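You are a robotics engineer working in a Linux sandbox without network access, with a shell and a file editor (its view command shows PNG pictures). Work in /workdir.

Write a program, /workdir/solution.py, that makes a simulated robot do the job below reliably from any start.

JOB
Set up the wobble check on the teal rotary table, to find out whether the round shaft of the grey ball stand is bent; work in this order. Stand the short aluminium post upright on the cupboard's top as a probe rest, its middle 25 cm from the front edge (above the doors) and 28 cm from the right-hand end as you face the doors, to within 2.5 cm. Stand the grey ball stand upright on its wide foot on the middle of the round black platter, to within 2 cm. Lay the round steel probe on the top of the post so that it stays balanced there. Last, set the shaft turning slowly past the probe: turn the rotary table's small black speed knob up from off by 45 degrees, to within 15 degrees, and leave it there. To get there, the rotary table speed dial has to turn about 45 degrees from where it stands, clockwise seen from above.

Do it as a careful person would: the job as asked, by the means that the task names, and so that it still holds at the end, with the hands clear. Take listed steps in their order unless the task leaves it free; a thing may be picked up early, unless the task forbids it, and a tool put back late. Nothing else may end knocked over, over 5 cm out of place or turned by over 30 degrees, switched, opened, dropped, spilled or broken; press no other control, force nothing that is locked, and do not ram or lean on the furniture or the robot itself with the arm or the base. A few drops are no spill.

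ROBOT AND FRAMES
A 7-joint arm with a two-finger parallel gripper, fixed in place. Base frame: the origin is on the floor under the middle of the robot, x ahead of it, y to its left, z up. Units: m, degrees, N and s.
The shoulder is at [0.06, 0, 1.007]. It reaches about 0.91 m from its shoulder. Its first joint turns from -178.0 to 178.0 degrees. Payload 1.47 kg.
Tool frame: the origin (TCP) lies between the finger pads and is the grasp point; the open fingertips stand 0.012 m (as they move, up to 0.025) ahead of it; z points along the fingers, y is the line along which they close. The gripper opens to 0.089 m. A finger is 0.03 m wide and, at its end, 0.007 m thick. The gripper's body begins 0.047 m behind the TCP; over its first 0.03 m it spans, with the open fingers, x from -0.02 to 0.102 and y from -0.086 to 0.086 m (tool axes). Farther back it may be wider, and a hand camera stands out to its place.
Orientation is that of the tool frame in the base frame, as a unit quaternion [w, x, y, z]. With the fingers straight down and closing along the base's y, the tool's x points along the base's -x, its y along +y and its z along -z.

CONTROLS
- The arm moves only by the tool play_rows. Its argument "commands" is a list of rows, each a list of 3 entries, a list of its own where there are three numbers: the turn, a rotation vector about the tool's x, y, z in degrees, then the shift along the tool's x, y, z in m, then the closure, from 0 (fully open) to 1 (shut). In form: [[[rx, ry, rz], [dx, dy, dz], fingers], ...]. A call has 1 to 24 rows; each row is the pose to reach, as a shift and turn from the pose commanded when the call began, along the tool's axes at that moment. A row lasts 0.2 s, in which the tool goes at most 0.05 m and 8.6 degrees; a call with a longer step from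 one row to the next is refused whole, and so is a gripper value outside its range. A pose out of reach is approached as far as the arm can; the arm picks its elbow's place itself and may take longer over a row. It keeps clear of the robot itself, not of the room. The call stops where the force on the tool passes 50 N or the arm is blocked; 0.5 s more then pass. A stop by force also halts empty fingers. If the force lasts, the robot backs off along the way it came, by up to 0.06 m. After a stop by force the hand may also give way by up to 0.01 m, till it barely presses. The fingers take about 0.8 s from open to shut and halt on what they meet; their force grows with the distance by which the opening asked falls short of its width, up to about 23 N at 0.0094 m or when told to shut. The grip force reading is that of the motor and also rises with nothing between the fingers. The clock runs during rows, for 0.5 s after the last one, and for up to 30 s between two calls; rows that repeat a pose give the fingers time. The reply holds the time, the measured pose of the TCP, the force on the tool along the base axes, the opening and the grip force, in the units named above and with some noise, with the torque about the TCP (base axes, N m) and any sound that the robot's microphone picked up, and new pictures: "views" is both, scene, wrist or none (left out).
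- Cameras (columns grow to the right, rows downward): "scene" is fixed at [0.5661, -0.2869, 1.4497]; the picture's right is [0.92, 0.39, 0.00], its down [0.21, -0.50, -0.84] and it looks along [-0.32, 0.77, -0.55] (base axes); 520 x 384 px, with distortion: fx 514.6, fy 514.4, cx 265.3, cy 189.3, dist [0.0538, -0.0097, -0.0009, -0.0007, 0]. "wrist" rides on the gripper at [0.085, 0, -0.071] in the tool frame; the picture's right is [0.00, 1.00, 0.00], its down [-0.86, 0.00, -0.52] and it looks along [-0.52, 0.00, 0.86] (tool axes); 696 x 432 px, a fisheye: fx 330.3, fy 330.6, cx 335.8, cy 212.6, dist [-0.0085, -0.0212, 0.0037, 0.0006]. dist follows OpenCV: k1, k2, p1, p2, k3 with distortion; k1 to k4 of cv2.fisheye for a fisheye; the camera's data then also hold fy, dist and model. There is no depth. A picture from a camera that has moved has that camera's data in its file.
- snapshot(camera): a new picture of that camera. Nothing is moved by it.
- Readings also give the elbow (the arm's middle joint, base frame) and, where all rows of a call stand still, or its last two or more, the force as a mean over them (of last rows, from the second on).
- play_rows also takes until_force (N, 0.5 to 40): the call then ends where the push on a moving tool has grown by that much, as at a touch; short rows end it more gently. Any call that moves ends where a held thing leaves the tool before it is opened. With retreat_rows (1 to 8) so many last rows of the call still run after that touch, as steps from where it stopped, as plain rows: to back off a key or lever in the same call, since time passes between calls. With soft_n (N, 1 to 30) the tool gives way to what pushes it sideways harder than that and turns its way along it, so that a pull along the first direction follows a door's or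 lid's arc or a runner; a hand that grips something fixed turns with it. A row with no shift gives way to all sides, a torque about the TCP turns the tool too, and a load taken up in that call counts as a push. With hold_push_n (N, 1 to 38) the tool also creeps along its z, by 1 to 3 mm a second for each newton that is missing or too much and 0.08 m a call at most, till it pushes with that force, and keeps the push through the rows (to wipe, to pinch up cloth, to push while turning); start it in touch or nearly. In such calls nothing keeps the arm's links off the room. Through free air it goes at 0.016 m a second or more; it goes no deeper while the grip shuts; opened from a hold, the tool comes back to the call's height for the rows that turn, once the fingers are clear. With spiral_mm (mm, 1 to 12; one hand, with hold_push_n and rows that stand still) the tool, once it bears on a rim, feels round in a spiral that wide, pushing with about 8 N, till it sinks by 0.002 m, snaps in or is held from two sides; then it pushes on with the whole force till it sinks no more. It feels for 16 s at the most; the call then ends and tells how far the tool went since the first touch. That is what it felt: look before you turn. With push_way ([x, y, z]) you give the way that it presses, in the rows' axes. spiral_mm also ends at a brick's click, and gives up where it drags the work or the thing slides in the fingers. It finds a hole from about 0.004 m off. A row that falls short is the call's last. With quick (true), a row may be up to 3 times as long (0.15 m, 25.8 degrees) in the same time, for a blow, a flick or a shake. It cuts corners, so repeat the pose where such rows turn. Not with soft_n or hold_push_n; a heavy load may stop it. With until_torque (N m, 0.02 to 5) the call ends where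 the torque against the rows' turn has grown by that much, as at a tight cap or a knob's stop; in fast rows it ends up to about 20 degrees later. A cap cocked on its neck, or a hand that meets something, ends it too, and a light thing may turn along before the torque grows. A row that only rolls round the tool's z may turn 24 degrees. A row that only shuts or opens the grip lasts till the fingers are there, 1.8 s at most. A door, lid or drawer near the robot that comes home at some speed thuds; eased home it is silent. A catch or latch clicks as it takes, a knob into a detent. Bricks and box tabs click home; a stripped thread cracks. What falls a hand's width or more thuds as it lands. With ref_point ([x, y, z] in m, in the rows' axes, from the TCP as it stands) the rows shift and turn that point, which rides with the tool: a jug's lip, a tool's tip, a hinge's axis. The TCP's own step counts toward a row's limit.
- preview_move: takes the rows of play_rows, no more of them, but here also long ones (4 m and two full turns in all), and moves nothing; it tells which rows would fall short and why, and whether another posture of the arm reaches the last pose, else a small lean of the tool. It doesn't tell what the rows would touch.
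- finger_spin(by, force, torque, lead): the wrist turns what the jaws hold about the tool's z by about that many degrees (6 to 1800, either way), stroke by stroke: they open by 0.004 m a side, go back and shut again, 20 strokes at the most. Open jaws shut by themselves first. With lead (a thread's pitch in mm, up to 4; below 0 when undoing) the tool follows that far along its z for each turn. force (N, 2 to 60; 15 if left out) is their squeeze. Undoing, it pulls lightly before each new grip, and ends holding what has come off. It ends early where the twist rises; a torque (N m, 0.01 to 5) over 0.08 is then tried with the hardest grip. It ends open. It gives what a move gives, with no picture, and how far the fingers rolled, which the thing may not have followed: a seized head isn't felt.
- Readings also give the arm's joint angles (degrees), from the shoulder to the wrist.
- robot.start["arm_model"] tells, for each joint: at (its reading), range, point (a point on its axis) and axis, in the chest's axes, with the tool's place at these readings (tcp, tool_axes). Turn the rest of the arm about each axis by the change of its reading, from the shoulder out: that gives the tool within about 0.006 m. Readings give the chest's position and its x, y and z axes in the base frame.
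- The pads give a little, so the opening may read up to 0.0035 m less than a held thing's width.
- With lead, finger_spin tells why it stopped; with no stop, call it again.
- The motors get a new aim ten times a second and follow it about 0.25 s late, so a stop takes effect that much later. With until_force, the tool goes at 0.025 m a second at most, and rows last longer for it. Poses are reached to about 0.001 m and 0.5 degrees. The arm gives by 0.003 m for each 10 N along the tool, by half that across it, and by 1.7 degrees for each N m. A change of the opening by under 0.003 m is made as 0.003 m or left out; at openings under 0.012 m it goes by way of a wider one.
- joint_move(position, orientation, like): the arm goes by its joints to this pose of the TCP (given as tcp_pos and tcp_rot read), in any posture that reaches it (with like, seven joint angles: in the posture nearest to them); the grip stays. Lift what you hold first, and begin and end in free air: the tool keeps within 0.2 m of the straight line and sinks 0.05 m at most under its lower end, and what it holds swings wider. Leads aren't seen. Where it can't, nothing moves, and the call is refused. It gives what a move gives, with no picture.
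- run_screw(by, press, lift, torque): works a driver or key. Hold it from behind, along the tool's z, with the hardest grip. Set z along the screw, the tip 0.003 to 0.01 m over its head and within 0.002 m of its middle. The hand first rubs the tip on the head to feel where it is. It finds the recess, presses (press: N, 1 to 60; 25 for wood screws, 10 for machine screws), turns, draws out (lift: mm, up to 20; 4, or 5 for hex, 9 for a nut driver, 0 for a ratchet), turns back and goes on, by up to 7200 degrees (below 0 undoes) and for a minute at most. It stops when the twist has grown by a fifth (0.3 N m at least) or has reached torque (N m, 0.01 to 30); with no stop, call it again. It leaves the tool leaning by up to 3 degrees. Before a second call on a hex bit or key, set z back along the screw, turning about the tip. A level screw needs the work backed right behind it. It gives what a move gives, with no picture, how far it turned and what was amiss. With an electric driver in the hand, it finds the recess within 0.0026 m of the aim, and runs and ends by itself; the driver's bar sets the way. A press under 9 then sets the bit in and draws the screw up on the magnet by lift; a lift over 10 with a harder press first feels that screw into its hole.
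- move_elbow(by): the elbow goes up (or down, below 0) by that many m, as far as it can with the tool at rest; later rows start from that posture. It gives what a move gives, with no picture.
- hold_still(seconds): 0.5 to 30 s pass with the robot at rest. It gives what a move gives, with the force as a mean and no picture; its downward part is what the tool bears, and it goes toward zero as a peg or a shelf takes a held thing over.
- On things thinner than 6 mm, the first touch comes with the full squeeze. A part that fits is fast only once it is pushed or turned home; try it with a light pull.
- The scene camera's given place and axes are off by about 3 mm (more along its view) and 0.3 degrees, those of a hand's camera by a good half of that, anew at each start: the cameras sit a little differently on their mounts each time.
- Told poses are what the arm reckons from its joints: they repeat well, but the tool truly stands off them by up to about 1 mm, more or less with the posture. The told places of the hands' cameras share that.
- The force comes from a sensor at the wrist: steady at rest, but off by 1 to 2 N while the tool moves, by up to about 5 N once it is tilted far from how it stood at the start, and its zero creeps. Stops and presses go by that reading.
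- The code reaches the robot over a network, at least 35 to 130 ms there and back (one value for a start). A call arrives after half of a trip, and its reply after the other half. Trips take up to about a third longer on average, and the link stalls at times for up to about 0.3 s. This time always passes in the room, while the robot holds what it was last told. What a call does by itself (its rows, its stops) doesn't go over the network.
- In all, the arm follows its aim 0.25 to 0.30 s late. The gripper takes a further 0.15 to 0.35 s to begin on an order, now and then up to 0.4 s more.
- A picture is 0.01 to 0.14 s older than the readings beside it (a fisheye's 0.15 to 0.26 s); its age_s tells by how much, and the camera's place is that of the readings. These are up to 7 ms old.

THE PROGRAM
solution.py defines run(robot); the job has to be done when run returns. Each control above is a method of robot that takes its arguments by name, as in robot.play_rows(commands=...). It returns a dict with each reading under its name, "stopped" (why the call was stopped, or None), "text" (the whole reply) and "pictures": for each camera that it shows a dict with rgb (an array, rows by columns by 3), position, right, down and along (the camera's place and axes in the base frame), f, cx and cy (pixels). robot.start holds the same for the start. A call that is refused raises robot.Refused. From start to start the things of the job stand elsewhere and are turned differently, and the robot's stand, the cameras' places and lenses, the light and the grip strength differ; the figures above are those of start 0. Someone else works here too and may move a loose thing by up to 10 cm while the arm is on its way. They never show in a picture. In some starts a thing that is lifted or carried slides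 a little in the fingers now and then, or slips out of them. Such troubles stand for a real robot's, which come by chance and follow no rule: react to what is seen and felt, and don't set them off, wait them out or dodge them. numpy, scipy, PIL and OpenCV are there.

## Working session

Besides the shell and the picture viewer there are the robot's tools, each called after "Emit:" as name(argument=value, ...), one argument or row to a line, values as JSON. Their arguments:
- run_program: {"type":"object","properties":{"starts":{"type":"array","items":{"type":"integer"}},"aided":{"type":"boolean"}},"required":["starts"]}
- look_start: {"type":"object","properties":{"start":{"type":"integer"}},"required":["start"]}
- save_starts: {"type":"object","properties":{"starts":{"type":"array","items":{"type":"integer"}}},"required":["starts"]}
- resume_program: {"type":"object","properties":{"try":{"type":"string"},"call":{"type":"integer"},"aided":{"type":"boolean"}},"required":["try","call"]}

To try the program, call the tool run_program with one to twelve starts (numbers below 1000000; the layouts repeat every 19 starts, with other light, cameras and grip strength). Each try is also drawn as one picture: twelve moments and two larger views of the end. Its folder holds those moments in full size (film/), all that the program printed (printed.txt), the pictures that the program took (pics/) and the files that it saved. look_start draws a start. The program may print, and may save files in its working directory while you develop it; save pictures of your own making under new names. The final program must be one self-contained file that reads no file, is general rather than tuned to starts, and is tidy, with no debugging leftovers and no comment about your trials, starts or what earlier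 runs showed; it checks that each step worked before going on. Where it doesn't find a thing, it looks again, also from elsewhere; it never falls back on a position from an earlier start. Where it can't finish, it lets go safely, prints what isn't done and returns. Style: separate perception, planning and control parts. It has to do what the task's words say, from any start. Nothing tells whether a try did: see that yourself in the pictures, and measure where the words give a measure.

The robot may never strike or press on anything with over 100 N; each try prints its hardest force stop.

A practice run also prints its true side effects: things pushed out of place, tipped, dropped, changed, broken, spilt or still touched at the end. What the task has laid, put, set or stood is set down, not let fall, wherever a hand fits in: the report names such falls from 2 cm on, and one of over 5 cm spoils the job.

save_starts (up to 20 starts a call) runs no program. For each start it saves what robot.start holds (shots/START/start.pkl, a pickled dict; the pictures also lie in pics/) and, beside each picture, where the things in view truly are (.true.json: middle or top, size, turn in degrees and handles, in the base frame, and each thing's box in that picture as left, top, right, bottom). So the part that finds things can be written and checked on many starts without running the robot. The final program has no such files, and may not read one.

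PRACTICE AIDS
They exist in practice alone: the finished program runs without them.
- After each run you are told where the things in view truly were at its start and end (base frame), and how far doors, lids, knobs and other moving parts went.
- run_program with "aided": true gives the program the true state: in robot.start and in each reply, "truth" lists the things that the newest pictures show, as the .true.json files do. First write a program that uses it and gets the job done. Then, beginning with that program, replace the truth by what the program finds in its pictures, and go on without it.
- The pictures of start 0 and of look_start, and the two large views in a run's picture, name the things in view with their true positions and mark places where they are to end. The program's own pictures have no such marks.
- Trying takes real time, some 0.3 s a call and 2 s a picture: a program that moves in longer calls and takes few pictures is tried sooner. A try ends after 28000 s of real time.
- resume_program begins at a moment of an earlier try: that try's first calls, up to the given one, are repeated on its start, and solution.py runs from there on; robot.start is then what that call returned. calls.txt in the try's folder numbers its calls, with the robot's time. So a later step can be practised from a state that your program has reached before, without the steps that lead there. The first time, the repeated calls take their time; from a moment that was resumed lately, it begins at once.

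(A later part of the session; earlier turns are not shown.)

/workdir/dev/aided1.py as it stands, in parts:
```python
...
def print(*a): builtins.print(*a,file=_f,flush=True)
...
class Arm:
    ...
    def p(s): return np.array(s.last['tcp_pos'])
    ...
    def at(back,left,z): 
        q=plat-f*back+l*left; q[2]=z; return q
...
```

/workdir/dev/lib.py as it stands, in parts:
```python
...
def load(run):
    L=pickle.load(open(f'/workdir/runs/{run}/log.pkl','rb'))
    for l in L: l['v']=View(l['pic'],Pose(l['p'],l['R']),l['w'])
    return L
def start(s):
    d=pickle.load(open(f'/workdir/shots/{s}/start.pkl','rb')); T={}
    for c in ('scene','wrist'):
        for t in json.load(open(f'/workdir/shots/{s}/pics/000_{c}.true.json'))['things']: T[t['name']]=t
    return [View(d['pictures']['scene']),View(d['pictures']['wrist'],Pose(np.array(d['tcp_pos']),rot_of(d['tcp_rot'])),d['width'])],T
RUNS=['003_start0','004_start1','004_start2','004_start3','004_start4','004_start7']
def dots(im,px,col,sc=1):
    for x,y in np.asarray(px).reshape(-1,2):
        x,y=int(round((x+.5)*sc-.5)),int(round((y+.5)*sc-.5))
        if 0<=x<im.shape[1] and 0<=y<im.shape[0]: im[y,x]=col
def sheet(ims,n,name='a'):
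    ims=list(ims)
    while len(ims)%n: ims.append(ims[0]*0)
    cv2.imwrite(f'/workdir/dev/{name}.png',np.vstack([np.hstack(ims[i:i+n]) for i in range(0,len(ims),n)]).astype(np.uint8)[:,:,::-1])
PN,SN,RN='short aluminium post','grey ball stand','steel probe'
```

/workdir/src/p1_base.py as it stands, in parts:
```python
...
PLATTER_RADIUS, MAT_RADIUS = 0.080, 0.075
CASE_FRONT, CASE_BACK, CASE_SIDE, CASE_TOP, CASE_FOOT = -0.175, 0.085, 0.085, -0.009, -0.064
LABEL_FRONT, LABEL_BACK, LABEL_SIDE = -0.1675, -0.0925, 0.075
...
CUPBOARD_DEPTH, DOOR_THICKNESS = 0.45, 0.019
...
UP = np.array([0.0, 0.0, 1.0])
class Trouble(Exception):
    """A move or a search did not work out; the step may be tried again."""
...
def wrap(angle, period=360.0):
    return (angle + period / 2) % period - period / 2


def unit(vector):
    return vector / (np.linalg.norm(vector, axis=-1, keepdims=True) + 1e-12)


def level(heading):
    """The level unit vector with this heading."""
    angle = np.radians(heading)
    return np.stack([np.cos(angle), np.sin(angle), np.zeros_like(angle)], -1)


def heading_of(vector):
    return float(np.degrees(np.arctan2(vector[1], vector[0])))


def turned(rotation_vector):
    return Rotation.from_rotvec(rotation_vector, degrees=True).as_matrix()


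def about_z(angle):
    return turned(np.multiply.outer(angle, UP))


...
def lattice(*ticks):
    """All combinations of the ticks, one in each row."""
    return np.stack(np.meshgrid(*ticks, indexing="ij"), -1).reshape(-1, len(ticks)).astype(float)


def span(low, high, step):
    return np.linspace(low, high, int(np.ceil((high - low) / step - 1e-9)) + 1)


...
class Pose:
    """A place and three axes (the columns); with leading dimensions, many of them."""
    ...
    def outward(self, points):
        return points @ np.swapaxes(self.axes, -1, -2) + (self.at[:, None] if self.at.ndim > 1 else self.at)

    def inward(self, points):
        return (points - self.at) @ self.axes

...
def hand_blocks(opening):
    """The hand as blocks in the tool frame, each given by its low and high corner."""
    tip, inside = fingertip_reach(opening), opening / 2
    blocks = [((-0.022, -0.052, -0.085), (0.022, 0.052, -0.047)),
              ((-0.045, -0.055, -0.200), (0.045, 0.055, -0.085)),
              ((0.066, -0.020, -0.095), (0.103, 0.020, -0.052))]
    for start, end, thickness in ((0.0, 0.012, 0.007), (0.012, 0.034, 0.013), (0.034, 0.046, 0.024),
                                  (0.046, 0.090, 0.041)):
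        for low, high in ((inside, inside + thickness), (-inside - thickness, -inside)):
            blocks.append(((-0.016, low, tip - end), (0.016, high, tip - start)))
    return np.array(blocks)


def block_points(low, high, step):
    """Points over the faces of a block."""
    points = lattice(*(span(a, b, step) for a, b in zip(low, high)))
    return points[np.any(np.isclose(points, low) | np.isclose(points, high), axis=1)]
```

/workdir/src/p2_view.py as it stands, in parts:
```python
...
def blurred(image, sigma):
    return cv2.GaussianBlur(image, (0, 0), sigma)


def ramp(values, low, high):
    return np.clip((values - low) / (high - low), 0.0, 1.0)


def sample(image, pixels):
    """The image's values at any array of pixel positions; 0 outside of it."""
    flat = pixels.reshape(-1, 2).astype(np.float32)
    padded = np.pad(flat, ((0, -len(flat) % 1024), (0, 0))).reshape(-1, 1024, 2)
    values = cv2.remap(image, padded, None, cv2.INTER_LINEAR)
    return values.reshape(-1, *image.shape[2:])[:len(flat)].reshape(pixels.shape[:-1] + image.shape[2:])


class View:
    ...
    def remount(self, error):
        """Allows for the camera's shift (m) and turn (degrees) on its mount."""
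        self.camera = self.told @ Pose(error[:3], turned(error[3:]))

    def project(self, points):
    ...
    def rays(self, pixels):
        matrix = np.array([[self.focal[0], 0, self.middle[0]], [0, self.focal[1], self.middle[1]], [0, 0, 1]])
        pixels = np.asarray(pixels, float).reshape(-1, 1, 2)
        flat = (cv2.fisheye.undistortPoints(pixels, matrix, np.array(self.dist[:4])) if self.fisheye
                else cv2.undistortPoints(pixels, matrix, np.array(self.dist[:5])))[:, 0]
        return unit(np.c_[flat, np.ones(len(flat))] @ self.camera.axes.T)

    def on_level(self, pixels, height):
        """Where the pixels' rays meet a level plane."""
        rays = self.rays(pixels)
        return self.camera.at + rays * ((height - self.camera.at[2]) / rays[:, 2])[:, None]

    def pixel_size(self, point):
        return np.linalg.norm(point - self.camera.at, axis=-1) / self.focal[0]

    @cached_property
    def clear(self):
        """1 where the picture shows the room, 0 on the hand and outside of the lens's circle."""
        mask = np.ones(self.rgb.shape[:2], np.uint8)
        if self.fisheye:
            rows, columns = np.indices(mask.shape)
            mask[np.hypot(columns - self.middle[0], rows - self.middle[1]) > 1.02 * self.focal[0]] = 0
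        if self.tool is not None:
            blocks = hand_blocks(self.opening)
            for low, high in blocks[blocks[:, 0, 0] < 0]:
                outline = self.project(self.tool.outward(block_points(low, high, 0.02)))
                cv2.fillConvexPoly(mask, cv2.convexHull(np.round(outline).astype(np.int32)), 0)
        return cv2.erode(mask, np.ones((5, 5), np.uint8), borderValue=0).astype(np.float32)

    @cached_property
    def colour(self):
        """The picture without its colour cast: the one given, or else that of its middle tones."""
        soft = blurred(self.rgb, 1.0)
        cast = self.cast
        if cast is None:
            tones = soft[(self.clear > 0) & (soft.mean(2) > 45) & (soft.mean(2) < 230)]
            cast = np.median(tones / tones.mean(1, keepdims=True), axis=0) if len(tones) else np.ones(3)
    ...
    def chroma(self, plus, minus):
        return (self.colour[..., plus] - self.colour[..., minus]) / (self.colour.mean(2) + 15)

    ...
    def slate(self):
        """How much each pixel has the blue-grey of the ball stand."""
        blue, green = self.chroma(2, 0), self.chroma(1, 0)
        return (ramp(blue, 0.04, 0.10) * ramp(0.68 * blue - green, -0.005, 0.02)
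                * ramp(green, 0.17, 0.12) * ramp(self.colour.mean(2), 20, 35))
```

View /workdir/dev/a.png

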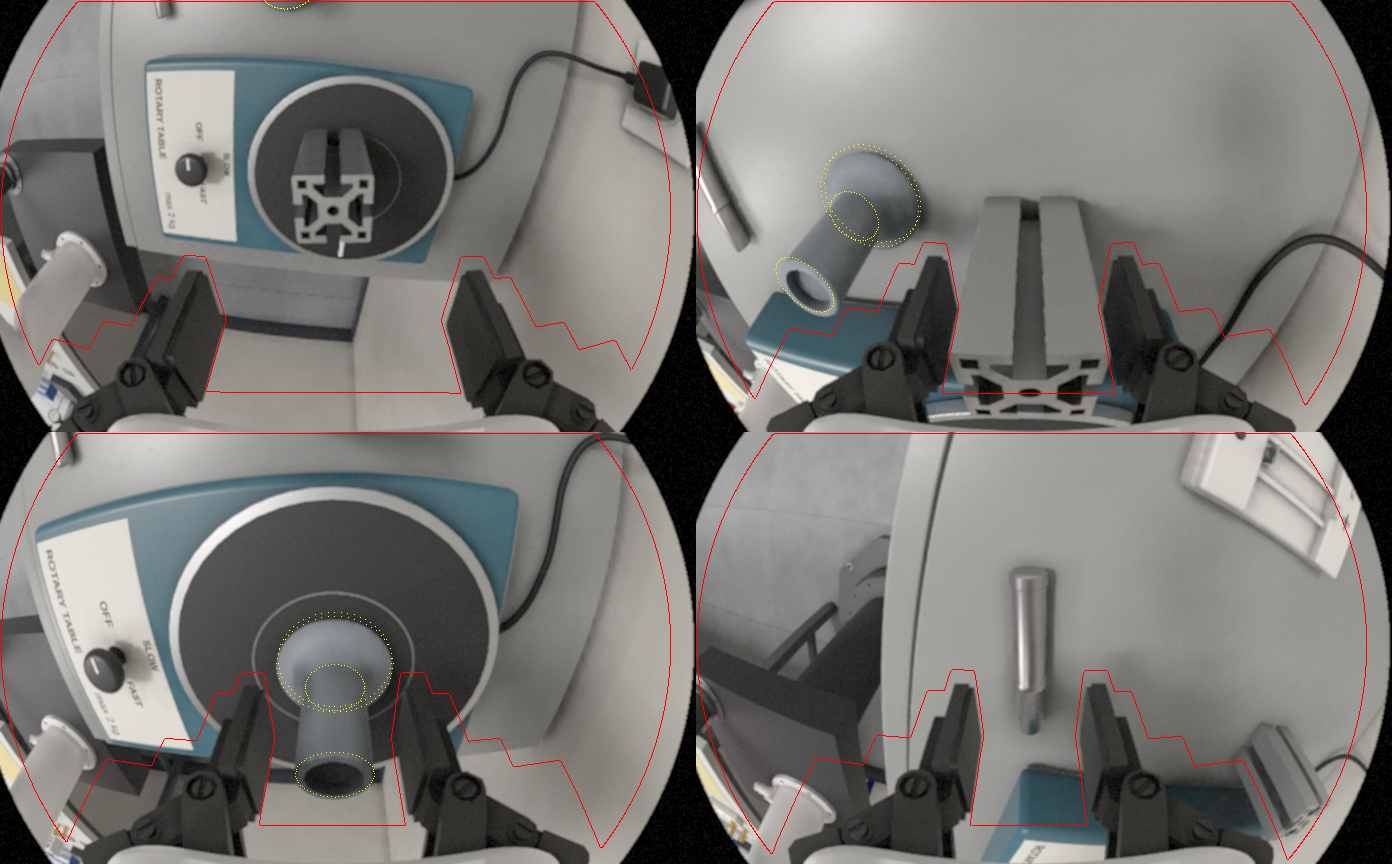

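```bash
cd /workdir && python3 - <<'E'
s=open('src/p1_base.py').read()
s=s.replace("""((0.0, 0.012, 0.007), (0.012, 0.034, 0.013), (0.034, 0.046, 0.024),
                                  (0.046, 0.090, 0.041)):""","""((0.0, 0.012, 0.007), (0.012, 0.036, 0.012), (0.036, 0.052, 0.022),
                                  (0.052, 0.090, 0.041)):""")
open('src/p1_base.py','w').write(s)
E
cat > src/p3_bench.py <<'E'
# ======================================================================================
# Perception: fitting tools
# ======================================================================================

def weighted_mean(values, weights):
    return (values * weights).sum(-1) / (weights.sum(-1) + 1e-6)


def correlation(values, pattern, weights, floor):
    """Normalised correlation along the last axis; a spread below the floor counts as blank."""
    values = values - weighted_mean(values, weights)[..., None]
    pattern = pattern - weighted_mean(pattern, weights)[..., None]
    return weighted_mean(values * pattern, weights) / np.sqrt(
        (weighted_mean(values ** 2, weights) + floor ** 2) * weighted_mean(pattern ** 2, weights) + 1e-9)


def in_batches(score, candidates, size=1000):
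    return np.concatenate([score(candidates[i:i + size]) for i in range(0, len(candidates), size)])


def climb(score, start, spread, rounds=9, count=120):
    """The best parameters near the start and their score, by the cross-entropy method."""
    random = np.random.default_rng(0)
    best = mean = np.array(start, float)
    shape, top = np.diag(spread), -np.inf
    for _ in range(rounds):
        tries = mean + random.standard_normal((count, len(shape))) @ shape
        tries[0] = best
        scores = score(tries)
        order = np.argsort(-scores)[:count // 8]
        best, top = tries[order[0]], scores[order[0]]
        shape = (tries[order] - mean) / np.sqrt(len(order))
        mean = tries[order].mean(0)
    return best, float(top)


def distinct_best(places, scores, count, apart):
    """Indices of the best candidates that lie apart from each other."""
    scores, chosen = scores.copy(), []
    while len(chosen) < count and np.isfinite(scores).any():
        chosen.append(int(np.argmax(scores)))
        scores[np.linalg.norm(places - places[chosen[-1]], axis=1) < apart] = -np.inf
    return chosen


def blob_middles(mask, count, least):
    """The middles of the largest blobs."""
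    _, _, stats, middles = cv2.connectedComponentsWithStats(mask.astype(np.uint8))
    areas = stats[1:, cv2.CC_STAT_AREA]
    return [middles[1 + i] for i in np.argsort(-areas)[:count] if areas[i] >= least]


# ======================================================================================
# Perception: the rotary table, the cupboard and the knob
# ======================================================================================

def table_pose(parameters):
    return Pose(parameters[..., :3], about_z(parameters[..., 3]))


def table_match(views, parameters):
    """How well the teal case, the white label and the black platter lie where they should."""
    back, left = lattice(span(CASE_FRONT - 0.02, CASE_BACK + 0.02, 0.0125), span(-0.105, 0.105, 0.0125)).T
    points = np.c_[back, left, np.full(len(back), CASE_TOP)]
    case = (back > CASE_FRONT) & (back < CASE_BACK) & (abs(left) < CASE_SIDE)
    label = (back > LABEL_FRONT) & (back < LABEL_BACK) & (abs(left) < LABEL_SIDE)
    platter = np.hypot(back, left) < PLATTER_RADIUS
    teal = 1.0 * (case & ~label & ~platter)
    light = np.select([label, platter, case], [1.0, -1.0, -0.4], 0.3)
    total, weight = 0.0, 0.3
    for view in views:
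        pixels = view.project(table_pose(parameters).outward(points))
        seen = sample(view.clear, pixels)
        share = ramp(seen.mean(-1), 0.3, 0.8)
        total = total + share * (correlation(sample(blurred(view.teal, 2), pixels), teal, seen, 0.1)
                                 + correlation(sample(blurred(view.light, 2), pixels), light, seen, 0.1)) / 2
        weight = weight + share
    return total / weight


def find_table(views):
    """The rotary table's rough place and heading, searched along the rays to teal blobs; or None."""
    seeds = []
    for view in views:
        mask = cv2.morphologyEx(1.0 * (view.teal * view.clear > 0.5), cv2.MORPH_CLOSE, np.ones((15, 15)))
        for middle in blob_middles(mask, 3, 150):
            for distance, heading in lattice(span(0.2, 1.6, 0.035), span(0, 345, 15)):
                point = view.camera.at + distance * view.rays(middle)[0]
                if 0.3 < point[2] < 1.2 and np.hypot(*point[:2]) < 1.1:
                    seeds.append([*(point + 0.045 * level(heading) + 0.02 * UP), heading])
    if not seeds:
        return None
    seeds = np.array(seeds)
    scores = in_batches(lambda tries: table_match(views, tries), seeds)
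    fits = [climb(lambda tries: table_match(views, tries), seeds[i], [0.02, 0.02, 0.02, 8.0], rounds=12)
            for i in distinct_best(seeds * [1, 1, 1, 0.002], scores, 5, 0.06)]
    parameters, score = max(fits, key=lambda fit: fit[1])
    return parameters if score > 0.42 else None


def table_outline():
    """Points on the label's and the black mat's edges, and the way to the bright side of each."""
    along, across = span(LABEL_FRONT + 0.008, LABEL_BACK - 0.008, 0.006), span(-0.066, 0.066, 0.008)
    points, normals = [], []
    for backs, lefts, normal in ((along, [LABEL_SIDE], (0, -1, 0)), (along, [-LABEL_SIDE], (0, 1, 0)),
                                 ([LABEL_BACK], across, (-1, 0, 0)), ([LABEL_FRONT], across, (1, 0, 0))):
        points.append(lattice(backs, lefts, [CASE_TOP]))
        normals.append(np.tile(normal, (len(points[-1]), 1)))
    ring = level(span(0, 354, 6))
    return np.vstack(points + [MAT_RADIUS * ring]), np.vstack(normals + [ring])


def fit_table(views, rough):
    """Fits the table's edges in pictures of the hand's camera, and with them that camera's mounting error."""
    points, normals = table_outline()
    guess = np.r_[rough, np.zeros(7)]
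    doubt = np.array([0.002] * 3 + [0.2] * 3 + [0.5])

    def misses(values, edges):
        table, parts = table_pose(values[:4]), []
        for view, (pixels, good) in zip(views, edges):
            view.remount(values[4:10])
            here = view.project(table.outward(points))
            across = unit(view.project(table.outward(points + 0.002 * normals)) - here)
            parts.append((((pixels - here) * across).sum(1) - values[10])[good])
        return np.concatenate(parts + [0.8 * values[4:] / doubt])

    for reach in (0.012, 0.005, 0.003):
        steps, edges = span(-reach, reach, 0.00025), []
        for view in views:
            view.remount(guess[4:10])
            lines = view.project(table_pose(guess[:4]).outward(
                (points[:, None] + steps[:, None] * normals[:, None]).reshape(-1, 3))).reshape(len(points), -1, 2)
            slope = np.gradient(sample(blurred(view.rgb.mean(2), 0.8), lines), axis=1)
            peak = slope.max(1, keepdims=True)
            near = abs(np.arange(len(steps)) - slope.argmax(1)[:, None]) <= 8
            weights = np.maximum(slope - 0.6 * peak, 0) * near + 1e-9
            pixels = (lines * weights[..., None]).sum(1) / weights.sum(1, keepdims=True)
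            edges.append((pixels, (peak[:, 0] > 1.5) & (sample(view.clear, lines).min(1) > 0.5)))
        scale = np.r_[0.002, 0.002, 0.002, 0.5, doubt]
        fit = least_squares(lambda step: misses(guess + step * scale, edges), np.zeros(11),
                            jac=lambda step: np.array([
                                (misses(guess + (step + d) * scale, edges) - misses(guess + (step - d) * scale, edges))
                                / 0.2 for d in 0.1 * np.eye(11)]).T, loss="soft_l1", f_scale=0.5)
        guess = guess + fit.x * scale
    if np.sum(abs(misses(guess, edges)[:-7]) < 1.0) < 0.5 * len(points) * len(views):
        raise Trouble("the rotary table's edges are not seen well enough")
    return table_pose(guess[:4]), guess[4:10]


def hidden_by_block(view, pose, low, high):
    """1 at the pixels which a block covers."""
    mask = np.zeros(view.clear.shape, np.float32)
    outline = view.project(pose.outward(block_points(np.array(low), np.array(high), 0.03)))
    return cv2.fillConvexPoly(mask, cv2.convexHull(np.round(outline).astype(np.int32)), 1.0)


def find_corner(views, table):
    """The corner of the cupboard's top at the front edge and the right-hand end; x runs back, y left.

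    The front edge is the dark joint above the doors, with the doors' own edge just beyond it.
    """
    masks = [view.clear * (1 - hidden_by_block(view, table, (CASE_FRONT - 0.004, -CASE_SIDE - 0.004, CASE_FOOT),
                                               (CASE_BACK + 0.004, CASE_SIDE + 0.004, 0.003))) for view in views]
    images = [np.log(blurred(view.rgb, 0.6) + 15) for view in views]

    def strips(frame, offsets, stations, swap):
        points = lattice(offsets, stations, [0.0])[:, [1, 0, 2] if swap else [0, 1, 2]]
        for view, image, mask in zip(views, images, masks):
            pixels = view.project(frame.outward(points)).reshape(len(offsets), len(stations), 2)
            yield sample(image, pixels), sample(mask, pixels) > 0.99

    def away(strip, by):
        return np.roll(strip, -by, axis=0)

    def step(colours, seen):
        """For each line, the share of it along which the colour changes, taken over short stretches."""
        change = cv2.blur(away(colours, 2) - away(colours, -2), (7, 1))
        both = away(seen, 3) & away(seen, -3)
        both[:3] = both[-3:] = False
        return (ramp(np.abs(change).max(-1), 0.01, 0.10) * both).sum(1), both.sum(1)

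    def joint(colours, seen):
        light = cv2.blur(colours.mean(-1), (5, 1))
        both = away(seen, 4) & away(seen, -4)
        both[:4] = both[-4:] = False
        return (ramp(np.minimum(away(light, 4), away(light, -4)) - light, 0.01, 0.08) * both).sum(1), both.sum(1)

    def pooled(test, samples):
        sums, counts = np.sum([test(*strip) for strip in samples], axis=0)
        return sums / np.maximum(counts, 50)

    offsets, fronts = span(-0.45, CASE_FRONT, 0.001), []
    for skew in span(-12, 12, 0.4):
        frame = Pose(table.at + CASE_FOOT * UP, table.axes @ about_z(skew))
        samples = list(strips(frame, offsets, span(-0.10, 0.30, 0.004), False))
        scores = pooled(joint, samples) + 0.3 * away(pooled(step, samples), -round(DOOR_THICKNESS / 0.001))
        fronts.append((scores.max(), offsets[scores.argmax()], frame))
    front_score, front, frame = max(fronts, key=lambda found: found[0])

    offsets = span(-0.40, -CASE_SIDE, 0.001)
    samples = list(strips(frame, offsets, span(front + 0.01, front + CUPBOARD_DEPTH - 0.03, 0.004), True))
    scores = pooled(step, samples)
    scores = np.convolve(scores, np.ones(3) / 3, "same")
    peaks = np.flatnonzero((scores > 0.75 * scores.max()) & (scores >= cv2.dilate(scores, np.ones((15, 1)))[:, 0]))
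    if front_score < 0.5 or scores.max() < 0.45:
        raise Trouble("the cupboard's edges are not seen well enough")
    return Pose(frame.outward(np.array([front, offsets[peaks[-1]], 0.0])), frame.axes)


E
cat > dev/t2.py <<'E'
from lib import *
import time
def tt(T): return np.r_[T['platter top']['top'],wrap(T['platter top']['yaw']+180)]
np.set_printoptions(precision=4,suppress=True,linewidth=150)
for s in range(19):
    V,T=start(s); t=time.time(); p=find_table(V)
    print(s,None if p is None else (np.round(wrap(p-tt(T)),3),table_match(V,p[None]).round(2)),round(time.time()-t,1))
for r in RUNS:
    L=load(r); V=[L[0]['v'],L[1]['v']]; T=L[0]['truth']; t=time.time()
    tab,m=fit_table(V,tt(T)+[0.004,-0.003,0.005,1.5]); c=find_corner(V,tab)
    print(r,(tab.at-tt(T)[:3])*1000,round(heading_of(tab.axes[:,0]),2),m[:3]*1000,m[3:],'goal',c.outward(np.array([.25,.28,0]))-tt(T)[:3]-[0.005,0.13,-0.064],round(time.time()-t,1))
E
python3 dev/t2.py
```

```text
0 (array([-0.003, -0.004, -0.004, -0.677]), array([0.5])) 1.0
1 (array([-0.007, -0.002, -0.   , -0.209]), array([0.6])) 0.8
2 (array([-0.005, -0.002, -0.004, -0.642]), array([0.48])) 0.9
3 (array([-0.002,  0.003, -0.006,  0.373]), array([0.52])) 1.1
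4 (array([-0.   , -0.003, -0.008,  0.129]), array([0.51])) 0.9
5 (array([-0.006, -0.001, -0.002, -0.368]), array([0.59])) 0.9
6 (array([-0.002,  0.003, -0.007,  0.231]), array([0.63])) 0.8
7 (array([-0.007, -0.003, -0.005, -0.323]), array([0.6])) 0.9
8 (array([-0.002,  0.001, -0.009,  0.508]), array([0.59])) 0.9
9 (array([-0.005,  0.002,  0.002,  0.044]), array([0.54])) 1.1
10 (array([-0.001, -0.001, -0.006, -0.122]), array([0.53])) 1.0
11 (array([-0.001,  0.002, -0.01 , -0.306]), array([0.61])) 0.8
12 (array([-0.003,  0.001, -0.005, -0.207]), array([0.52])) 1.0
13 (array([-0.003, -0.002, -0.007,  0.029]), array([0.56])) 1.0
14 (array([-0.003, -0.003, -0.003, -0.859]), array([0.52])) 1.1
15 (array([-0.002, -0.   , -0.015, -0.674]), array([0.5])) 0.9
16 (array([-0.001, -0.002, -0.009, -0.01 ]), array([0.59])) 0.9
17 (array([-0.005, -0.003, -0.001, -0.196]), array([0.59])) 0.9
18 (array([-0.004,  0.001, -0.016,  0.183]), array([0.64])) 1.0
003_start0 [ 1.6329 -1.3605 -0.1365] 0.06 [ 1.0658  0.1105 -0.0296] [-0.0133 -0.0213 -0.0199] goal [-0.0005 -0.0004 -0.0001] 0.7
004_start1 [-1.2642  1.0735  4.2041] -0.13 [0.6884 1.0033 0.0799] [0.0295 0.0883 0.0135] goal [-0.003   0.0021  0.0042] 0.7
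004_start2 [ 0.9539 -0.9102  0.6382] -0.32 [-0.346   0.9706  0.1395] [-0.0018 -0.2917  0.0214] goal [-0.0012  0.0001  0.0006] 0.6
004_start3 [ 0.0325 -0.9677  2.1036] -0.04 [0.0486 2.3617 0.1702] [-0.1111  0.0264  0.0335] goal [-0.0039  0.      0.0021] 0.6
004_start4 [-0.1478 -0.8474 -0.6869] -0.07 [ 1.8607  0.3784 -0.0071] [-0.0412  0.0436 -0.0182] goal [-0.002   0.0001 -0.0007] 0.7
004_start7 [-2.0993  0.2626  2.4718] -0.19 [0.6436 0.351  0.0156] [0.0079 0.1038 0.0028] goal [-0.0047  0.0013  0.0025] 0.6
```

```bash
cd /workdir && sed -i 's/return parameters if score > 0.42 else None/return parameters if score > 0.35 else None/' src/p3_bench.py && python3 - <<'E'
s=open('/workdir/src/p2_view.py').read()
s=s.replace("ramp(blue, 0.04, 0.10)","ramp(blue, 0.05, 0.10)")
s=s.rstrip()+'''

    @cached_property
    def warmth(self):
        """Red over green: steel looks a little warmer than the cupboard's paint."""
        return self.chroma(0, 1)

    @cached_property
    def busy(self):
        """How much fine contrast there is around each pixel."""
        return ramp(blurred(abs(blurred(self.light, 0.8) - blurred(self.light, 3.0)), 5.0), 0.0, 0.04)


'''
open('/workdir/src/p2_view.py','w').write(s)
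E
cat > src/p4_things.py <<'E'
def block_distance(points, low, high):
    """Signed distance from a block."""
    beyond = np.maximum(np.array(low) - points, points - np.array(high))
    return np.linalg.norm(np.maximum(beyond, 0), axis=-1) + np.minimum(beyond.max(-1), 0)


def round_distance(points, radius, low, high):
    """Signed distance from a cylinder about z."""
    flat = np.stack([np.hypot(points[..., 0], points[..., 1]), points[..., 2]], -1)
    return block_distance(flat, (-radius, low), (radius, high))


@dataclass
class Bench:
    """What stays in place: the rotary table (at the platter's middle) and the cupboard's top (at its corner)."""
    table: Pose
    corner: Pose

    @property
    def top(self):
        return self.corner.at[2]

    @property
    def knob(self):
        return self.table.outward(np.array([KNOB_AT, 0.0, KNOB_TOP]))

    @property
    def post_goal(self):
        return self.corner.outward(np.array([POST_FROM_FRONT, POST_FROM_END, 0.0]))

    @property
    def left(self):
        """The heading along the cupboard, to the left as one faces the doors."""
        return heading_of(self.corner.axes[:, 1])

    def area(self, step):
        """Points over the part of the top where the loose things can be."""
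        return self.corner.outward(lattice(span(-0.01, CUPBOARD_DEPTH - 0.02, step), span(0.0, 0.58, step), [0.0]))

    def support(self, points):
        """The height of the fixed surface under each point."""
        back, left, _ = np.moveaxis(self.table.inward(points), -1, 0)
        case = (back > CASE_FRONT) & (back < CASE_BACK) & (abs(left) < CASE_SIDE)
        return np.select([np.hypot(back, left) < PLATTER_RADIUS, case],
                         [self.table.at[2], self.table.at[2] + CASE_TOP], self.top)

    def colour_cast(self, view):
        """The colour of the bare top in a picture, or None if it shows too little of it."""
        points = self.area(0.008)
        pixels = view.project(points[self.support(points) == self.top])
        tones = sample(blurred(view.rgb, 2.0), pixels)[sample(view.clear, pixels) > 0.99]
        tones = tones[(tones.mean(1) > 40) & (tones[:, 0] > 0.7 * tones[:, 1])]
        return np.median(tones / tones.mean(1, keepdims=True), axis=0) if len(tones) > 100 else None


# ======================================================================================
# Perception: the loose things. Each has its z along its length and its origin in its middle.
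# ======================================================================================

@dataclass
class Rest:
    """One way to rest on a level surface, and how finely to search for it."""
    axes: np.ndarray
    height: float
    headings: np.ndarray
    step: float
    telltale: float     # the height at which the thing is easiest to see

    def poses(self, spots, headings):
        return Pose(spots + self.height * UP, about_z(headings) @ self.axes)


def across_view(view, poses):
    """For round things: the way to the camera, its distance, and the way across the axis as seen from it."""
    toward = view.camera.at - poses.at
    distance = np.linalg.norm(toward, axis=-1)
    toward = toward / distance[:, None]
    return toward, distance, unit(np.cross(poses.axis, toward) + 1e-7 * np.cross(view.camera.axes[:, 0], toward))


class Post:
    """A length of slotted profile: its ends show the section, each side a dark slot."""
    name = "post"
    length, grip_width, found_from = POST_HEIGHT, POST_SIDE, 0.42
    rests = (Rest(np.eye(3), POST_HEIGHT / 2, span(0, 80, 10), 0.0035, POST_HEIGHT),
             Rest(turned([0, 90, 0]), POST_SIDE / 2, span(0, 170, 10), 0.005, POST_SIDE))
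    half = np.array([POST_SIDE, POST_SIDE, POST_HEIGHT]) / 2

    def __init__(self):
        end = lattice(span(-0.0183, 0.0183, 0.0034), span(-0.0183, 0.0183, 0.0034), [POST_HEIGHT / 2])
        fine = end[:, None, :2] + lattice(span(-0.002, 0.002, 0.001), span(-0.002, 0.002, 0.001))
        side = lattice([POST_SIDE / 2], span(-0.0165, 0.0165, 0.003), span(-0.036, 0.036, 0.018))
        slot = ramp(abs(side[:, 1]), 0.002, 0.006)
        self.faces = ((2, end, self.metal(fine).mean(1), 2.0), (0, side, slot, 1.0),
                      (1, side[:, [1, 0, 2]], slot, 1.0))

    @staticmethod
    def metal(points):
        far, near = 1000 * abs(points).max(-1), 1000 * abs(points).min(-1)
        slot = (far > 7.5) & (near < np.where(far < 15.5, np.minimum(far - 3, 10), 4))
        return ~(slot | (np.hypot(far, near) < 3.4) | ((near > 12.5) & (far < 17.5)))

    def distance(self, points):
        return block_distance(points, -self.half, self.half)

    def shell(self):
        return block_points(-self.half, self.half, 0.01)

    def hint(self, view):
        return view.busy

    def match(self, view, poses):
        """How well the faces that look toward the camera show their pattern, and how much of them is seen."""
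        eye = np.einsum("nji,nj->ni", poses.axes, view.camera.at - poses.at)
        mirrored = Pose(poses.at, poses.axes * np.where(eye < 0, -1, 1)[:, None, :])
        total, weight = 0.0, 1e-6
        for axis, points, pattern, worth in self.faces:
            pixels = view.project(mirrored.outward(points))
            seen, light = sample(view.clear, pixels), sample(view.light, pixels)
            facing = (abs(eye[:, axis]) - self.half[axis]) / np.linalg.norm(eye, axis=1)
            share = worth * ramp(facing, 0.05, 0.7) * seen.mean(1)
            fit = correlation(light, pattern, seen, 0.08)
            if axis < 2:
                fit = fit * (0.55 + 0.45 * self.slot_ends(view, mirrored, axis))
            total, weight = total + share * fit, weight + share
        return total / weight, np.minimum(weight, 1.0)

    def slot_ends(self, view, poses, axis):
        """How sharply the picture changes at the two ends of a side."""
        points = lattice([POST_SIDE / 2], [-0.015, -0.008, 0.0, 0.008, 0.015], [-0.0415, -0.0385, 0.0385, 0.0415])
        pixels = view.project(poses.outward(points[:, [axis, 1 - axis, 2]]))
        change = sample(view.light, pixels[:, ::2]) - sample(view.light, pixels[:, 1::2])
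        return np.tanh(abs(change) / 0.2).mean(1)


class Stand:
    """A blue-grey shaft on a conical foot, known by its colour and outline."""
    name = "ball stand"
    length, grip_width, found_from = STAND_HEIGHT, 2 * STAND_SHAFT, 0.5
    slope = np.degrees(np.arctan2(STAND_FOOT - STAND_SHAFT, STAND_HEIGHT - STAND_RIM))
    rests = (Rest(np.eye(3), STAND_HEIGHT / 2, np.zeros(1), 0.005, STAND_HEIGHT / 2),
             Rest(turned([0, 90 + slope, 0]), 0.019, span(0, 340, 20), 0.008, 0.019))
    heights = np.r_[0.001, span(STAND_RIM, STAND_CONE, 0.005), span(0.024, STAND_HEIGHT - 0.001, 0.007)]
    radii = np.interp(heights, [STAND_RIM, STAND_CONE], [STAND_FOOT, STAND_SHAFT])
    heights = heights - STAND_HEIGHT / 2

    def distance(self, points):
        foot = -STAND_HEIGHT / 2
        return np.minimum(round_distance(points, STAND_SHAFT, foot, -foot),
                          round_distance(points, STAND_FOOT, foot, foot + (STAND_RIM + STAND_CONE) / 2))

    def shell(self):
        return (self.radii[:, None, None] * level(span(0, 330, 30)) + self.heights[:, None, None] * UP).reshape(-1, 3)

    def hint(self, view):
        return blurred(view.slate, 2.0)

    def match(self, view, poses):
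        """The overlap of the outline with the blue-grey pixels, and how much of it is seen."""
        toward, distance, across = across_view(view, poses)
        along = np.cross(toward, across)
        a, b = lattice(span(-0.048, 0.048, 0.003), span(-0.036, 0.036, 0.003)).T.astype(np.float32)
        pixels = view.project(poses.at[:, None] + a[:, None] * along[:, None] + b[:, None] * across[:, None])
        facing, sideways = (poses.axis * toward).sum(1)[:, None], (poses.axis * along).sum(1)[:, None]
        inside = np.zeros(pixels.shape[:2], np.float32)
        for height, radius in zip(self.heights, self.radii):
            zoom = 1 / np.maximum(1 - height * facing / distance[:, None], 0.2)
            depth = radius * abs(facing)
            depth = np.maximum(depth, 0.003) if abs(height) > 0.028 else np.maximum(depth, 0.008)
            off = np.hypot((a / zoom - height * sideways) / depth, b / zoom / radius)
            inside = np.maximum(inside, ramp((1 - off) * np.minimum(depth, radius), -0.0012, 0.0012))
        seen, slate = sample(view.clear, pixels), sample(view.slate, pixels)
        overlap = (np.minimum(inside, slate) * seen).sum(1) / ((np.maximum(inside, slate) * seen).sum(1) + 1)
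        return overlap, ramp(weighted_mean(seen, inside), 0.2, 0.9)


class Probe:
    """A steel rod: warm grey, streaked with highlights along its length."""
    name = "probe"
    length, grip_width, found_from = PROBE_LENGTH, 2 * PROBE_RADIUS, 0.4
    rests = (Rest(turned([0, 90, 0]), PROBE_RADIUS, span(0, 170, 10), 0.005, PROBE_RADIUS),)
    along = np.r_[-0.054, -0.0475, span(-0.0405, 0.0405, 0.009), 0.0475, 0.054]
    across = span(-0.016, 0.016, 0.002)

    def distance(self, points):
        return round_distance(points, PROBE_RADIUS, -PROBE_LENGTH / 2, PROBE_LENGTH / 2)

    def shell(self):
        return (PROBE_RADIUS * level(span(0, 315, 45))
                + span(-PROBE_LENGTH / 2, PROBE_LENGTH / 2, 0.011)[:, None, None] * UP).reshape(-1, 3)

    def hint(self, view):
        return view.busy

    def match(self, view, poses):
        """How much the rod stands out from what is beside it and beyond its ends, and how much of it is seen."""
        _, _, across = across_view(view, poses)
        pixels = view.project(poses.at[:, None, None] + self.along[:, None, None] * poses.axis[:, None, None]
                              + self.across[:, None] * across[:, None, None])
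        light, warmth = sample(view.light, pixels), np.clip(sample(view.warmth, pixels), -0.015, 0.05)
        core, beside = abs(self.across) < 0.007, abs(self.across) > 0.009
        seen = sample(view.clear, pixels)[..., core].min(-1)
        rod = (abs(self.along) < PROBE_LENGTH / 2) * seen
        beyond = (abs(self.along) > PROBE_LENGTH / 2) * seen

        slope = np.tanh(abs(np.diff(light, axis=-1)) / 0.15)
        middle = abs(self.across[1:] + self.across[:-1]) / 2
        streaks = slope[..., middle < 0.008].mean(-1)
        tint = warmth[..., core].mean(-1) / 0.04
        body = weighted_mean(streaks, rod)
        ends = body - weighted_mean(streaks, beyond) + weighted_mean(tint, rod) - weighted_mean(tint, beyond)
        sides = (body - weighted_mean(slope[..., middle > 0.010].mean(-1), rod)
                 + weighted_mean(tint - warmth[..., beside].mean(-1) / 0.04, rod))
        score = np.sqrt(np.maximum(ends, 0) * np.maximum(sides, 0)) * ramp(body, 0.1, 0.45) / 1.3
        return score, ramp(seen.mean(-1), 0.3, 1.0)


POST, STAND, PROBE = Post(), Stand(), Probe()


def evidence(thing, views, poses):
    """A score for each pose, pooled over the pictures that show it."""
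    scores, weights = np.moveaxis([thing.match(view, poses) for view in views], 1, 0)
    return (scores * weights).sum(0) / np.maximum(weights.sum(0), 0.7)


def search(thing, views, spots_at):
    """The thing's best resting pose and its score. spots_at(step) gives the points on which it may rest."""
    fits = []
    for rest in thing.rests:
        spots = spots_at(rest.step)
        hints, seen = np.moveaxis([[sample(image, view.project(spots + rest.telltale * UP))
                                    for image in (thing.hint(view), view.clear)] for view in views], 1, 0)
        spots = spots[(hints * seen).sum(0) > 0.45 * seen.sum(0) + 0.01]
        if not len(spots):
            continue
        seeds = np.c_[np.repeat(spots, len(rest.headings), axis=0), np.tile(rest.headings, len(spots))]

        def score(tries):
            return evidence(thing, views, rest.poses(tries[:, :3], tries[:, 3]))

        for i in distinct_best(seeds[:, :3], in_batches(score, seeds), 3, 0.015):
            best, top = climb(score, seeds[i], [0.003, 0.003, 0.0, 5.0], rounds=7, count=64)
            fits.append((rest.poses(best[:3], best[3]), top))
    return sorted(fits, key=lambda fit: -fit[1])


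E
cat > dev/t3.py <<'E'
from lib import *
import time
def tt(T): return np.r_[T['platter top']['top'],wrap(T['platter top']['yaw']+180)]
np.set_printoptions(precision=1,suppress=True,linewidth=150)
def setup(r):
    L=load(r); V=[L[0]['v'],L[1]['v']]; T=L[0]['truth']
    tab,m=fit_table(V,tt(T)); B=Bench(tab,find_corner(V,tab))
    for l in L: l['v'].remount(m); l['v'].cast=B.colour_cast(l['v'])
    return L,B
def area(B):
    def f(step):
        p=B.area(step); p[:,2]=B.support(p); return p
    return f
if __name__=='__main__':
  for r in RUNS:
    L,B=setup(r)
    for th,n,sets in ((POST,PN,([0,1],[3],[8])),(STAND,SN,([0,1],[10],[15])),(PROBE,RN,([0,1],[1],[17]))):
      out=''
      for idx in sets:
        T=L[idx[-1]]['truth'][n]; t=time.time(); F=search(th,[L[i]['v'] for i in idx],area(B)); c=np.array(T['centre'])
        if not F: out+=' | none'; continue
        p,s=F[0]; false=max([f[1] for f in F if np.linalg.norm(f[0].at-c)>0.03]+[0]); other=max([f[1] for f in F if abs(f[0].axis[2]-p.axis[2])>0.5]+[0])
        dy=wrap(heading_of(p.axes[:,0])-T['yaw'],90) if th is POST else wrap(heading_of(p.axis)-T['yaw'],180) if th is PROBE else 0
        out+=f' | {(p.at-c)*1000} {dy:.0f}d s{s:.2f} f{false:.2f} o{other:.2f} {time.time()-t:.0f}s'
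      print(r[-2:],th.name[:5],out)
E
python3 dev/t3.py
```

```text
t0 post  | [ 2.1 -1.1 -0.1] 0d s0.75 f0.41 o0.41 7s | [ 1.9 -4.3 -0.1] 0d s0.72 f0.53 o0.53 2s | [ 1.5 -2.2 -0.1] 1d s0.79 f0.35 o0.35 1s
t0 ball   | [ 2.4 -1.7 -0.1] 0d s0.89 f0.00 o0.70 1s | [ 1.  -0.7 -0.1] 0d s0.71 f0.00 o0.66 1s | [-0.1 -0.4 -0.1] 0d s0.83 f0.57 o0.74 1s
t0 probe  | [ 2.8 -2.3 -0.1] 1d s0.77 f0.61 o0.00 3s | [ 2.6 -2.8 -0.1] 0d s0.77 f0.51 o0.00 1s | [ 1.9 -2.3 -0.1] -0d s0.82 f0.00 o0.00 0s
t1 post  | [0.4 1.3 4.2] 0d s0.75 f0.41 o0.41 6s | [2.4 0.5 4.2] -1d s0.70 f0.53 o0.53 1s | [1.1 3.7 4.2] 0d s0.77 f0.35 o0.35 1s
t1 ball   | [0.3 0.9 4.2] 0d s0.84 f0.00 o0.67 1s | [ -6.6 -11.5   4.2] 0d s0.90 f0.00 o0.70 1s | [-118.1 -140.8    4.2] 0d s0.16 f0.16 o0.14 0s
t1 probe  | [ 210.7 -212.    68.2] 51d s0.67 f0.67 o0.00 3s | [1.7 0.9 4.2] 1d s0.72 f0.70 o0.00 1s | [-2.9 -2.2  4.2] -3d s0.69 f0.61 o0.00 0s
t2 post  | [ 2.3 -0.7  0.6] -1d s0.79 f0.42 o0.42 7s | [1.4 0.3 0.6] 0d s0.76 f0.41 o0.44 1s | [-0.7 -0.1  0.6] 1d s0.78 f0.35 o0.35 1s
t2 ball   | [ 1.8 -1.   0.6] 0d s0.86 f0.00 o0.67 1s | [-15.1 -15.7   0.6] 0d s0.93 f0.00 o0.79 1s | [-135.9 -115.2    0.6] 0d s0.16 f0.16 o0.00 0s
t2 probe  | [ 3.1 -0.4  0.6] -1d s0.75 f0.57 o0.00 3s | [ 2.9 -1.3  0.6] -1d s0.77 f0.63 o0.00 1s | [ 2.9 -4.9  0.6] -1d s0.69 f0.40 o0.00 0s
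t3 post  | [ 1.7 -1.   2.1] 1d s0.74 f0.46 o0.46 7s | [ 0.5 -2.8  2.1] -0d s0.69 f0.51 o0.51 2s | [ 0.3 -1.1  2.1] -0d s0.81 f0.36 o0.36 1s
t3 ball   | [ 0.5 -1.4  2.1] 0d s0.91 f0.00 o0.71 1s | [0.5 1.2 2.1] 0d s0.73 f0.00 o0.68 1s | [-0.8  1.   2.1] 0d s0.83 f0.57 o0.75 1s
t3 probe  | [ 0.2 -0.6  2.1] 2d s0.73 f0.48 o0.00 3s | [ 1.3 -0.7  2.1] 1d s0.79 f0.49 o0.00 1s | [-2.8 -3.   2.1] 0d s0.77 f0.50 o0.00 0s
t4 post  | [120.5  38.4 -84.7] 42d s0.42 f0.42 o0.40 7s | [ 1.4 -1.3 -0.7] -1d s0.76 f0.44 o0.44 1s | [-0.  -1.7 -0.7] -1d s0.76 f0.36 o0.36 1s
t4 ball   | [ 0.9 -1.3 -0.7] 0d s0.88 f0.00 o0.68 1s | [-0.5 -2.2 -0.7] 0d s0.91 f0.00 o0.67 1s | [-102.4 -125.4  -12.7] 0d s0.16 f0.16 o0.11 0s
t4 probe  | [ 1.7 -0.4 -0.7] 1d s0.72 f0.56 o0.00 3s | [ 0.  -0.1 -0.7] 2d s0.75 f0.56 o0.00 1s | [-3.  -6.8 -0.7] -4d s0.86 f0.59 o0.00 0s
t7 post  | [ 65.3  66.4 -81.5] -27d s0.43 f0.43 o0.39 7s | [0.5 1.2 2.5] 0d s0.70 f0.48 o0.48 1s | [-0.2  2.2  2.5] -0d s0.75 f0.37 o0.37 1s
t7 ball   | [-0.8 -0.2  2.5] 0d s0.89 f0.00 o0.70 1s | [0.3 3.8 2.5] 0d s0.63 f0.00 o0.59 1s | [-0.1  2.5  2.5] 0d s0.79 f0.00 o0.70 1s
t7 probe  | [-0.3 -0.5  2.5] -1d s0.79 f0.64 o0.00 3s | [0.5 0.1 2.5] 0d s0.87 f0.67 o0.00 1s | [4.8 1.7 2.5] 2d s0.74 f0.55 o0.00 0s
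```

```bash
cd /workdir && cat > dev/t4.py <<'E'
from t3 import *
ims=[]
def g(v): return (255*(v.rgb/255)**0.7).astype(np.uint8)
L,B=setup('004_start4')
for i in (0,1):
    v=L[i]['v']; im=g(v); 
    c=np.array(L[i]['truth'][PN]['centre']); P=Pose(c[None],about_z(np.array([L[i]['truth'][PN]['yaw']])))
    print(POST.match(v,P), sample(v.busy,v.project(c+UP*0.04)))
    for p,s in search(PROBE,[L[0]['v'],L[1]['v']],area(B)): dots(im,v.project(p.outward(PROBE.shell())),(255,255,0))
    ims.append(im[:,100:600])
L,B=setup('004_start1'); v=L[1]['v']; im=g(v)
for p,s in search(PROBE,[v],area(B)): dots(im,v.project(p.outward(PROBE.shell())),(255,255,0))
ims.append(im[:,100:600])
for r,i in (('004_start7',10),('003_start0',15),('004_start3',13)):
    L,B=setup(r); v=L[i]['v']; im=g(v).astype(float); im[...,0]=np.maximum(im[...,0],255*v.slate*v.clear); ims.append(im[:,100:600])
sheet(ims,3)
E
python3 dev/t4.py
```

```text
(array([0.]), array([0.])) 1.0
(array([0.8]), array([1.])) 1.0
```

View /workdir/dev/a.png

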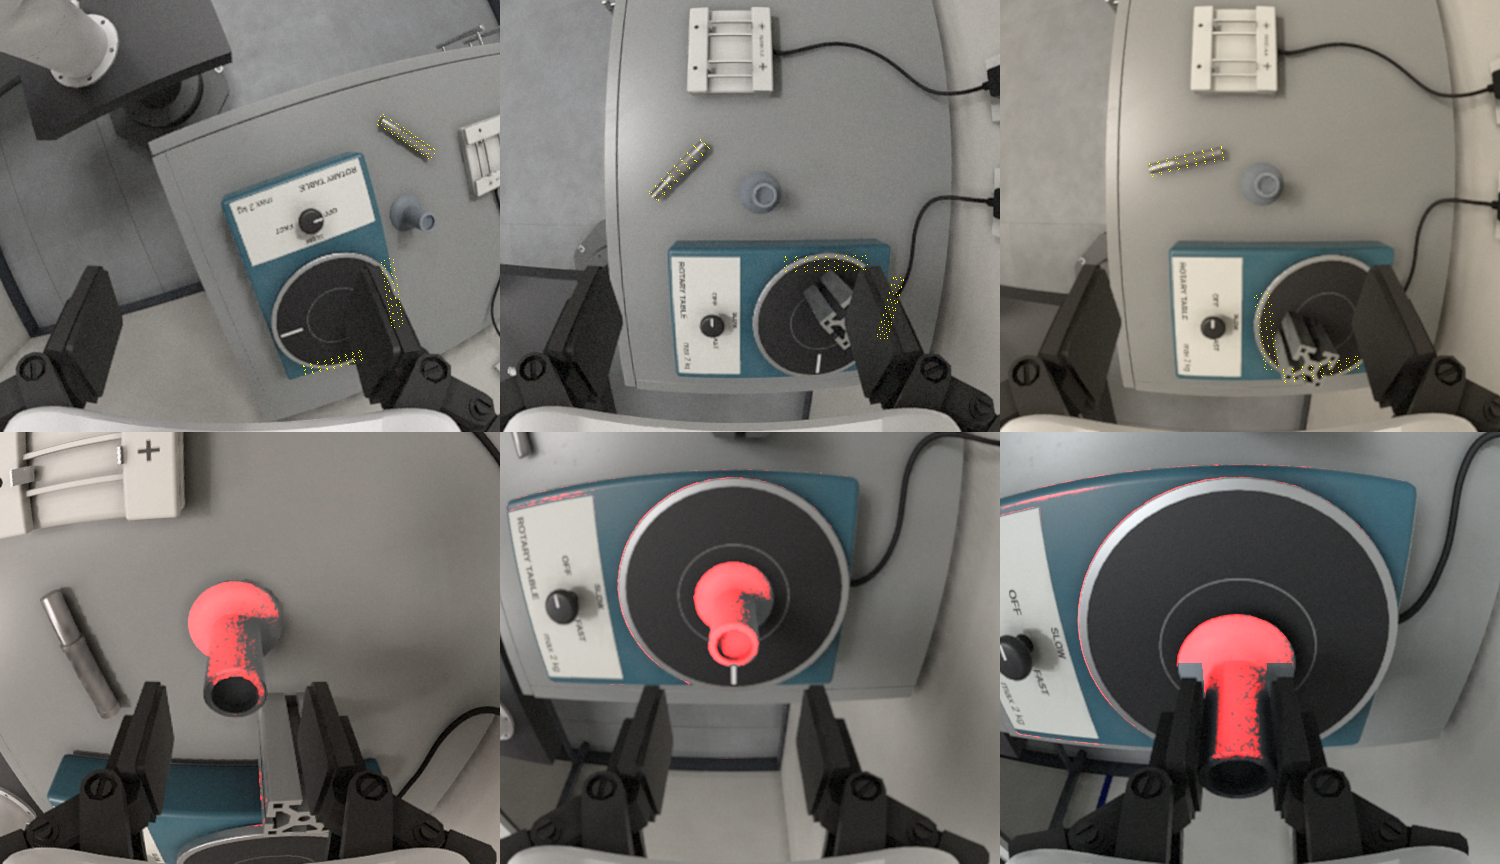

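```bash
cd /workdir && cat > dev/t5.py <<'E'
from t3 import *
np.set_printoptions(precision=3,suppress=True,linewidth=150)
for r,i in (('004_start7',10),('003_start0',15),('004_start3',13),('004_start1',9),('004_start4',9)):
    L,B=setup(r); v=L[i]['v']; c=np.array(L[i]['truth'][SN]['centre'])
    m=np.zeros(v.clear.shape,np.uint8); P=STAND.shell(); P=P[P[:,2]>-0.014]*[0.8,0.8,0.95]
    cv2.fillConvexPoly(m,cv2.convexHull(np.round(v.project(c+P)).astype(np.int32)),1); m=(m>0)&(v.clear>0)
    b,g,l=v.chroma(2,0),v.chroma(1,0),v.colour.mean(2)
    out=''
    for lo,hi in ((0,25),(25,40),(40,60),(60,255)):
        k=m&(l>lo)&(l<=hi)
        if k.sum()>20: out+=f' L<{hi} n{k.sum()} b{b[k].mean():.3f}±{b[k].std():.3f} g{g[k].mean():.3f}±{g[k].std():.3f}'
    print(r,out)
    q=v.project(B.table.outward(0.06*level(np.arange(0,360,5.)))); k=sample(v.clear,q)>.99
    if k.sum()>5: print('     mat',sample(l,q)[k].mean().round(),sample(b,q)[k].mean().round(3),sample(g,q)[k].mean().round(3),sample(b,q)[k].std().round(3))
E
python3 dev/t5.py
```

```text
004_start7  L<25 n1144 b0.037±0.022 g0.021±0.015 L<40 n93 b0.076±0.012 g0.038±0.008 L<60 n778 b0.087±0.010 g0.045±0.006 L<255 n1426 b0.106±0.007 g0.049±0.005
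003_start0  L<40 n96 b0.128±0.008 g0.060±0.006 L<60 n619 b0.107±0.022 g0.052±0.008 L<255 n1383 b0.128±0.009 g0.054±0.004
     mat 27.0 -0.002 -0.019 0.013
004_start3  L<25 n1826 b0.065±0.028 g0.035±0.019 L<40 n1003 b0.104±0.012 g0.052±0.009 L<60 n2961 b0.122±0.012 g0.059±0.007 L<255 n114 b0.134±0.009 g0.066±0.006
     mat 27.0 0.031 -0.002 0.034
004_start1  L<25 n69 b0.077±0.015 g0.043±0.009 L<40 n132 b0.087±0.013 g0.044±0.008 L<60 n270 b0.104±0.011 g0.046±0.006 L<255 n1465 b0.110±0.016 g0.048±0.006
     mat 23.0 -0.046 -0.033 0.012
004_start4  L<25 n37 b0.112±0.018 g0.051±0.017 L<40 n119 b0.126±0.012 g0.057±0.013 L<60 n755 b0.115±0.021 g0.054±0.010 L<255 n1026 b0.122±0.010 g0.052±0.008
     mat 22.0 -0.007 -0.025 0.018
```

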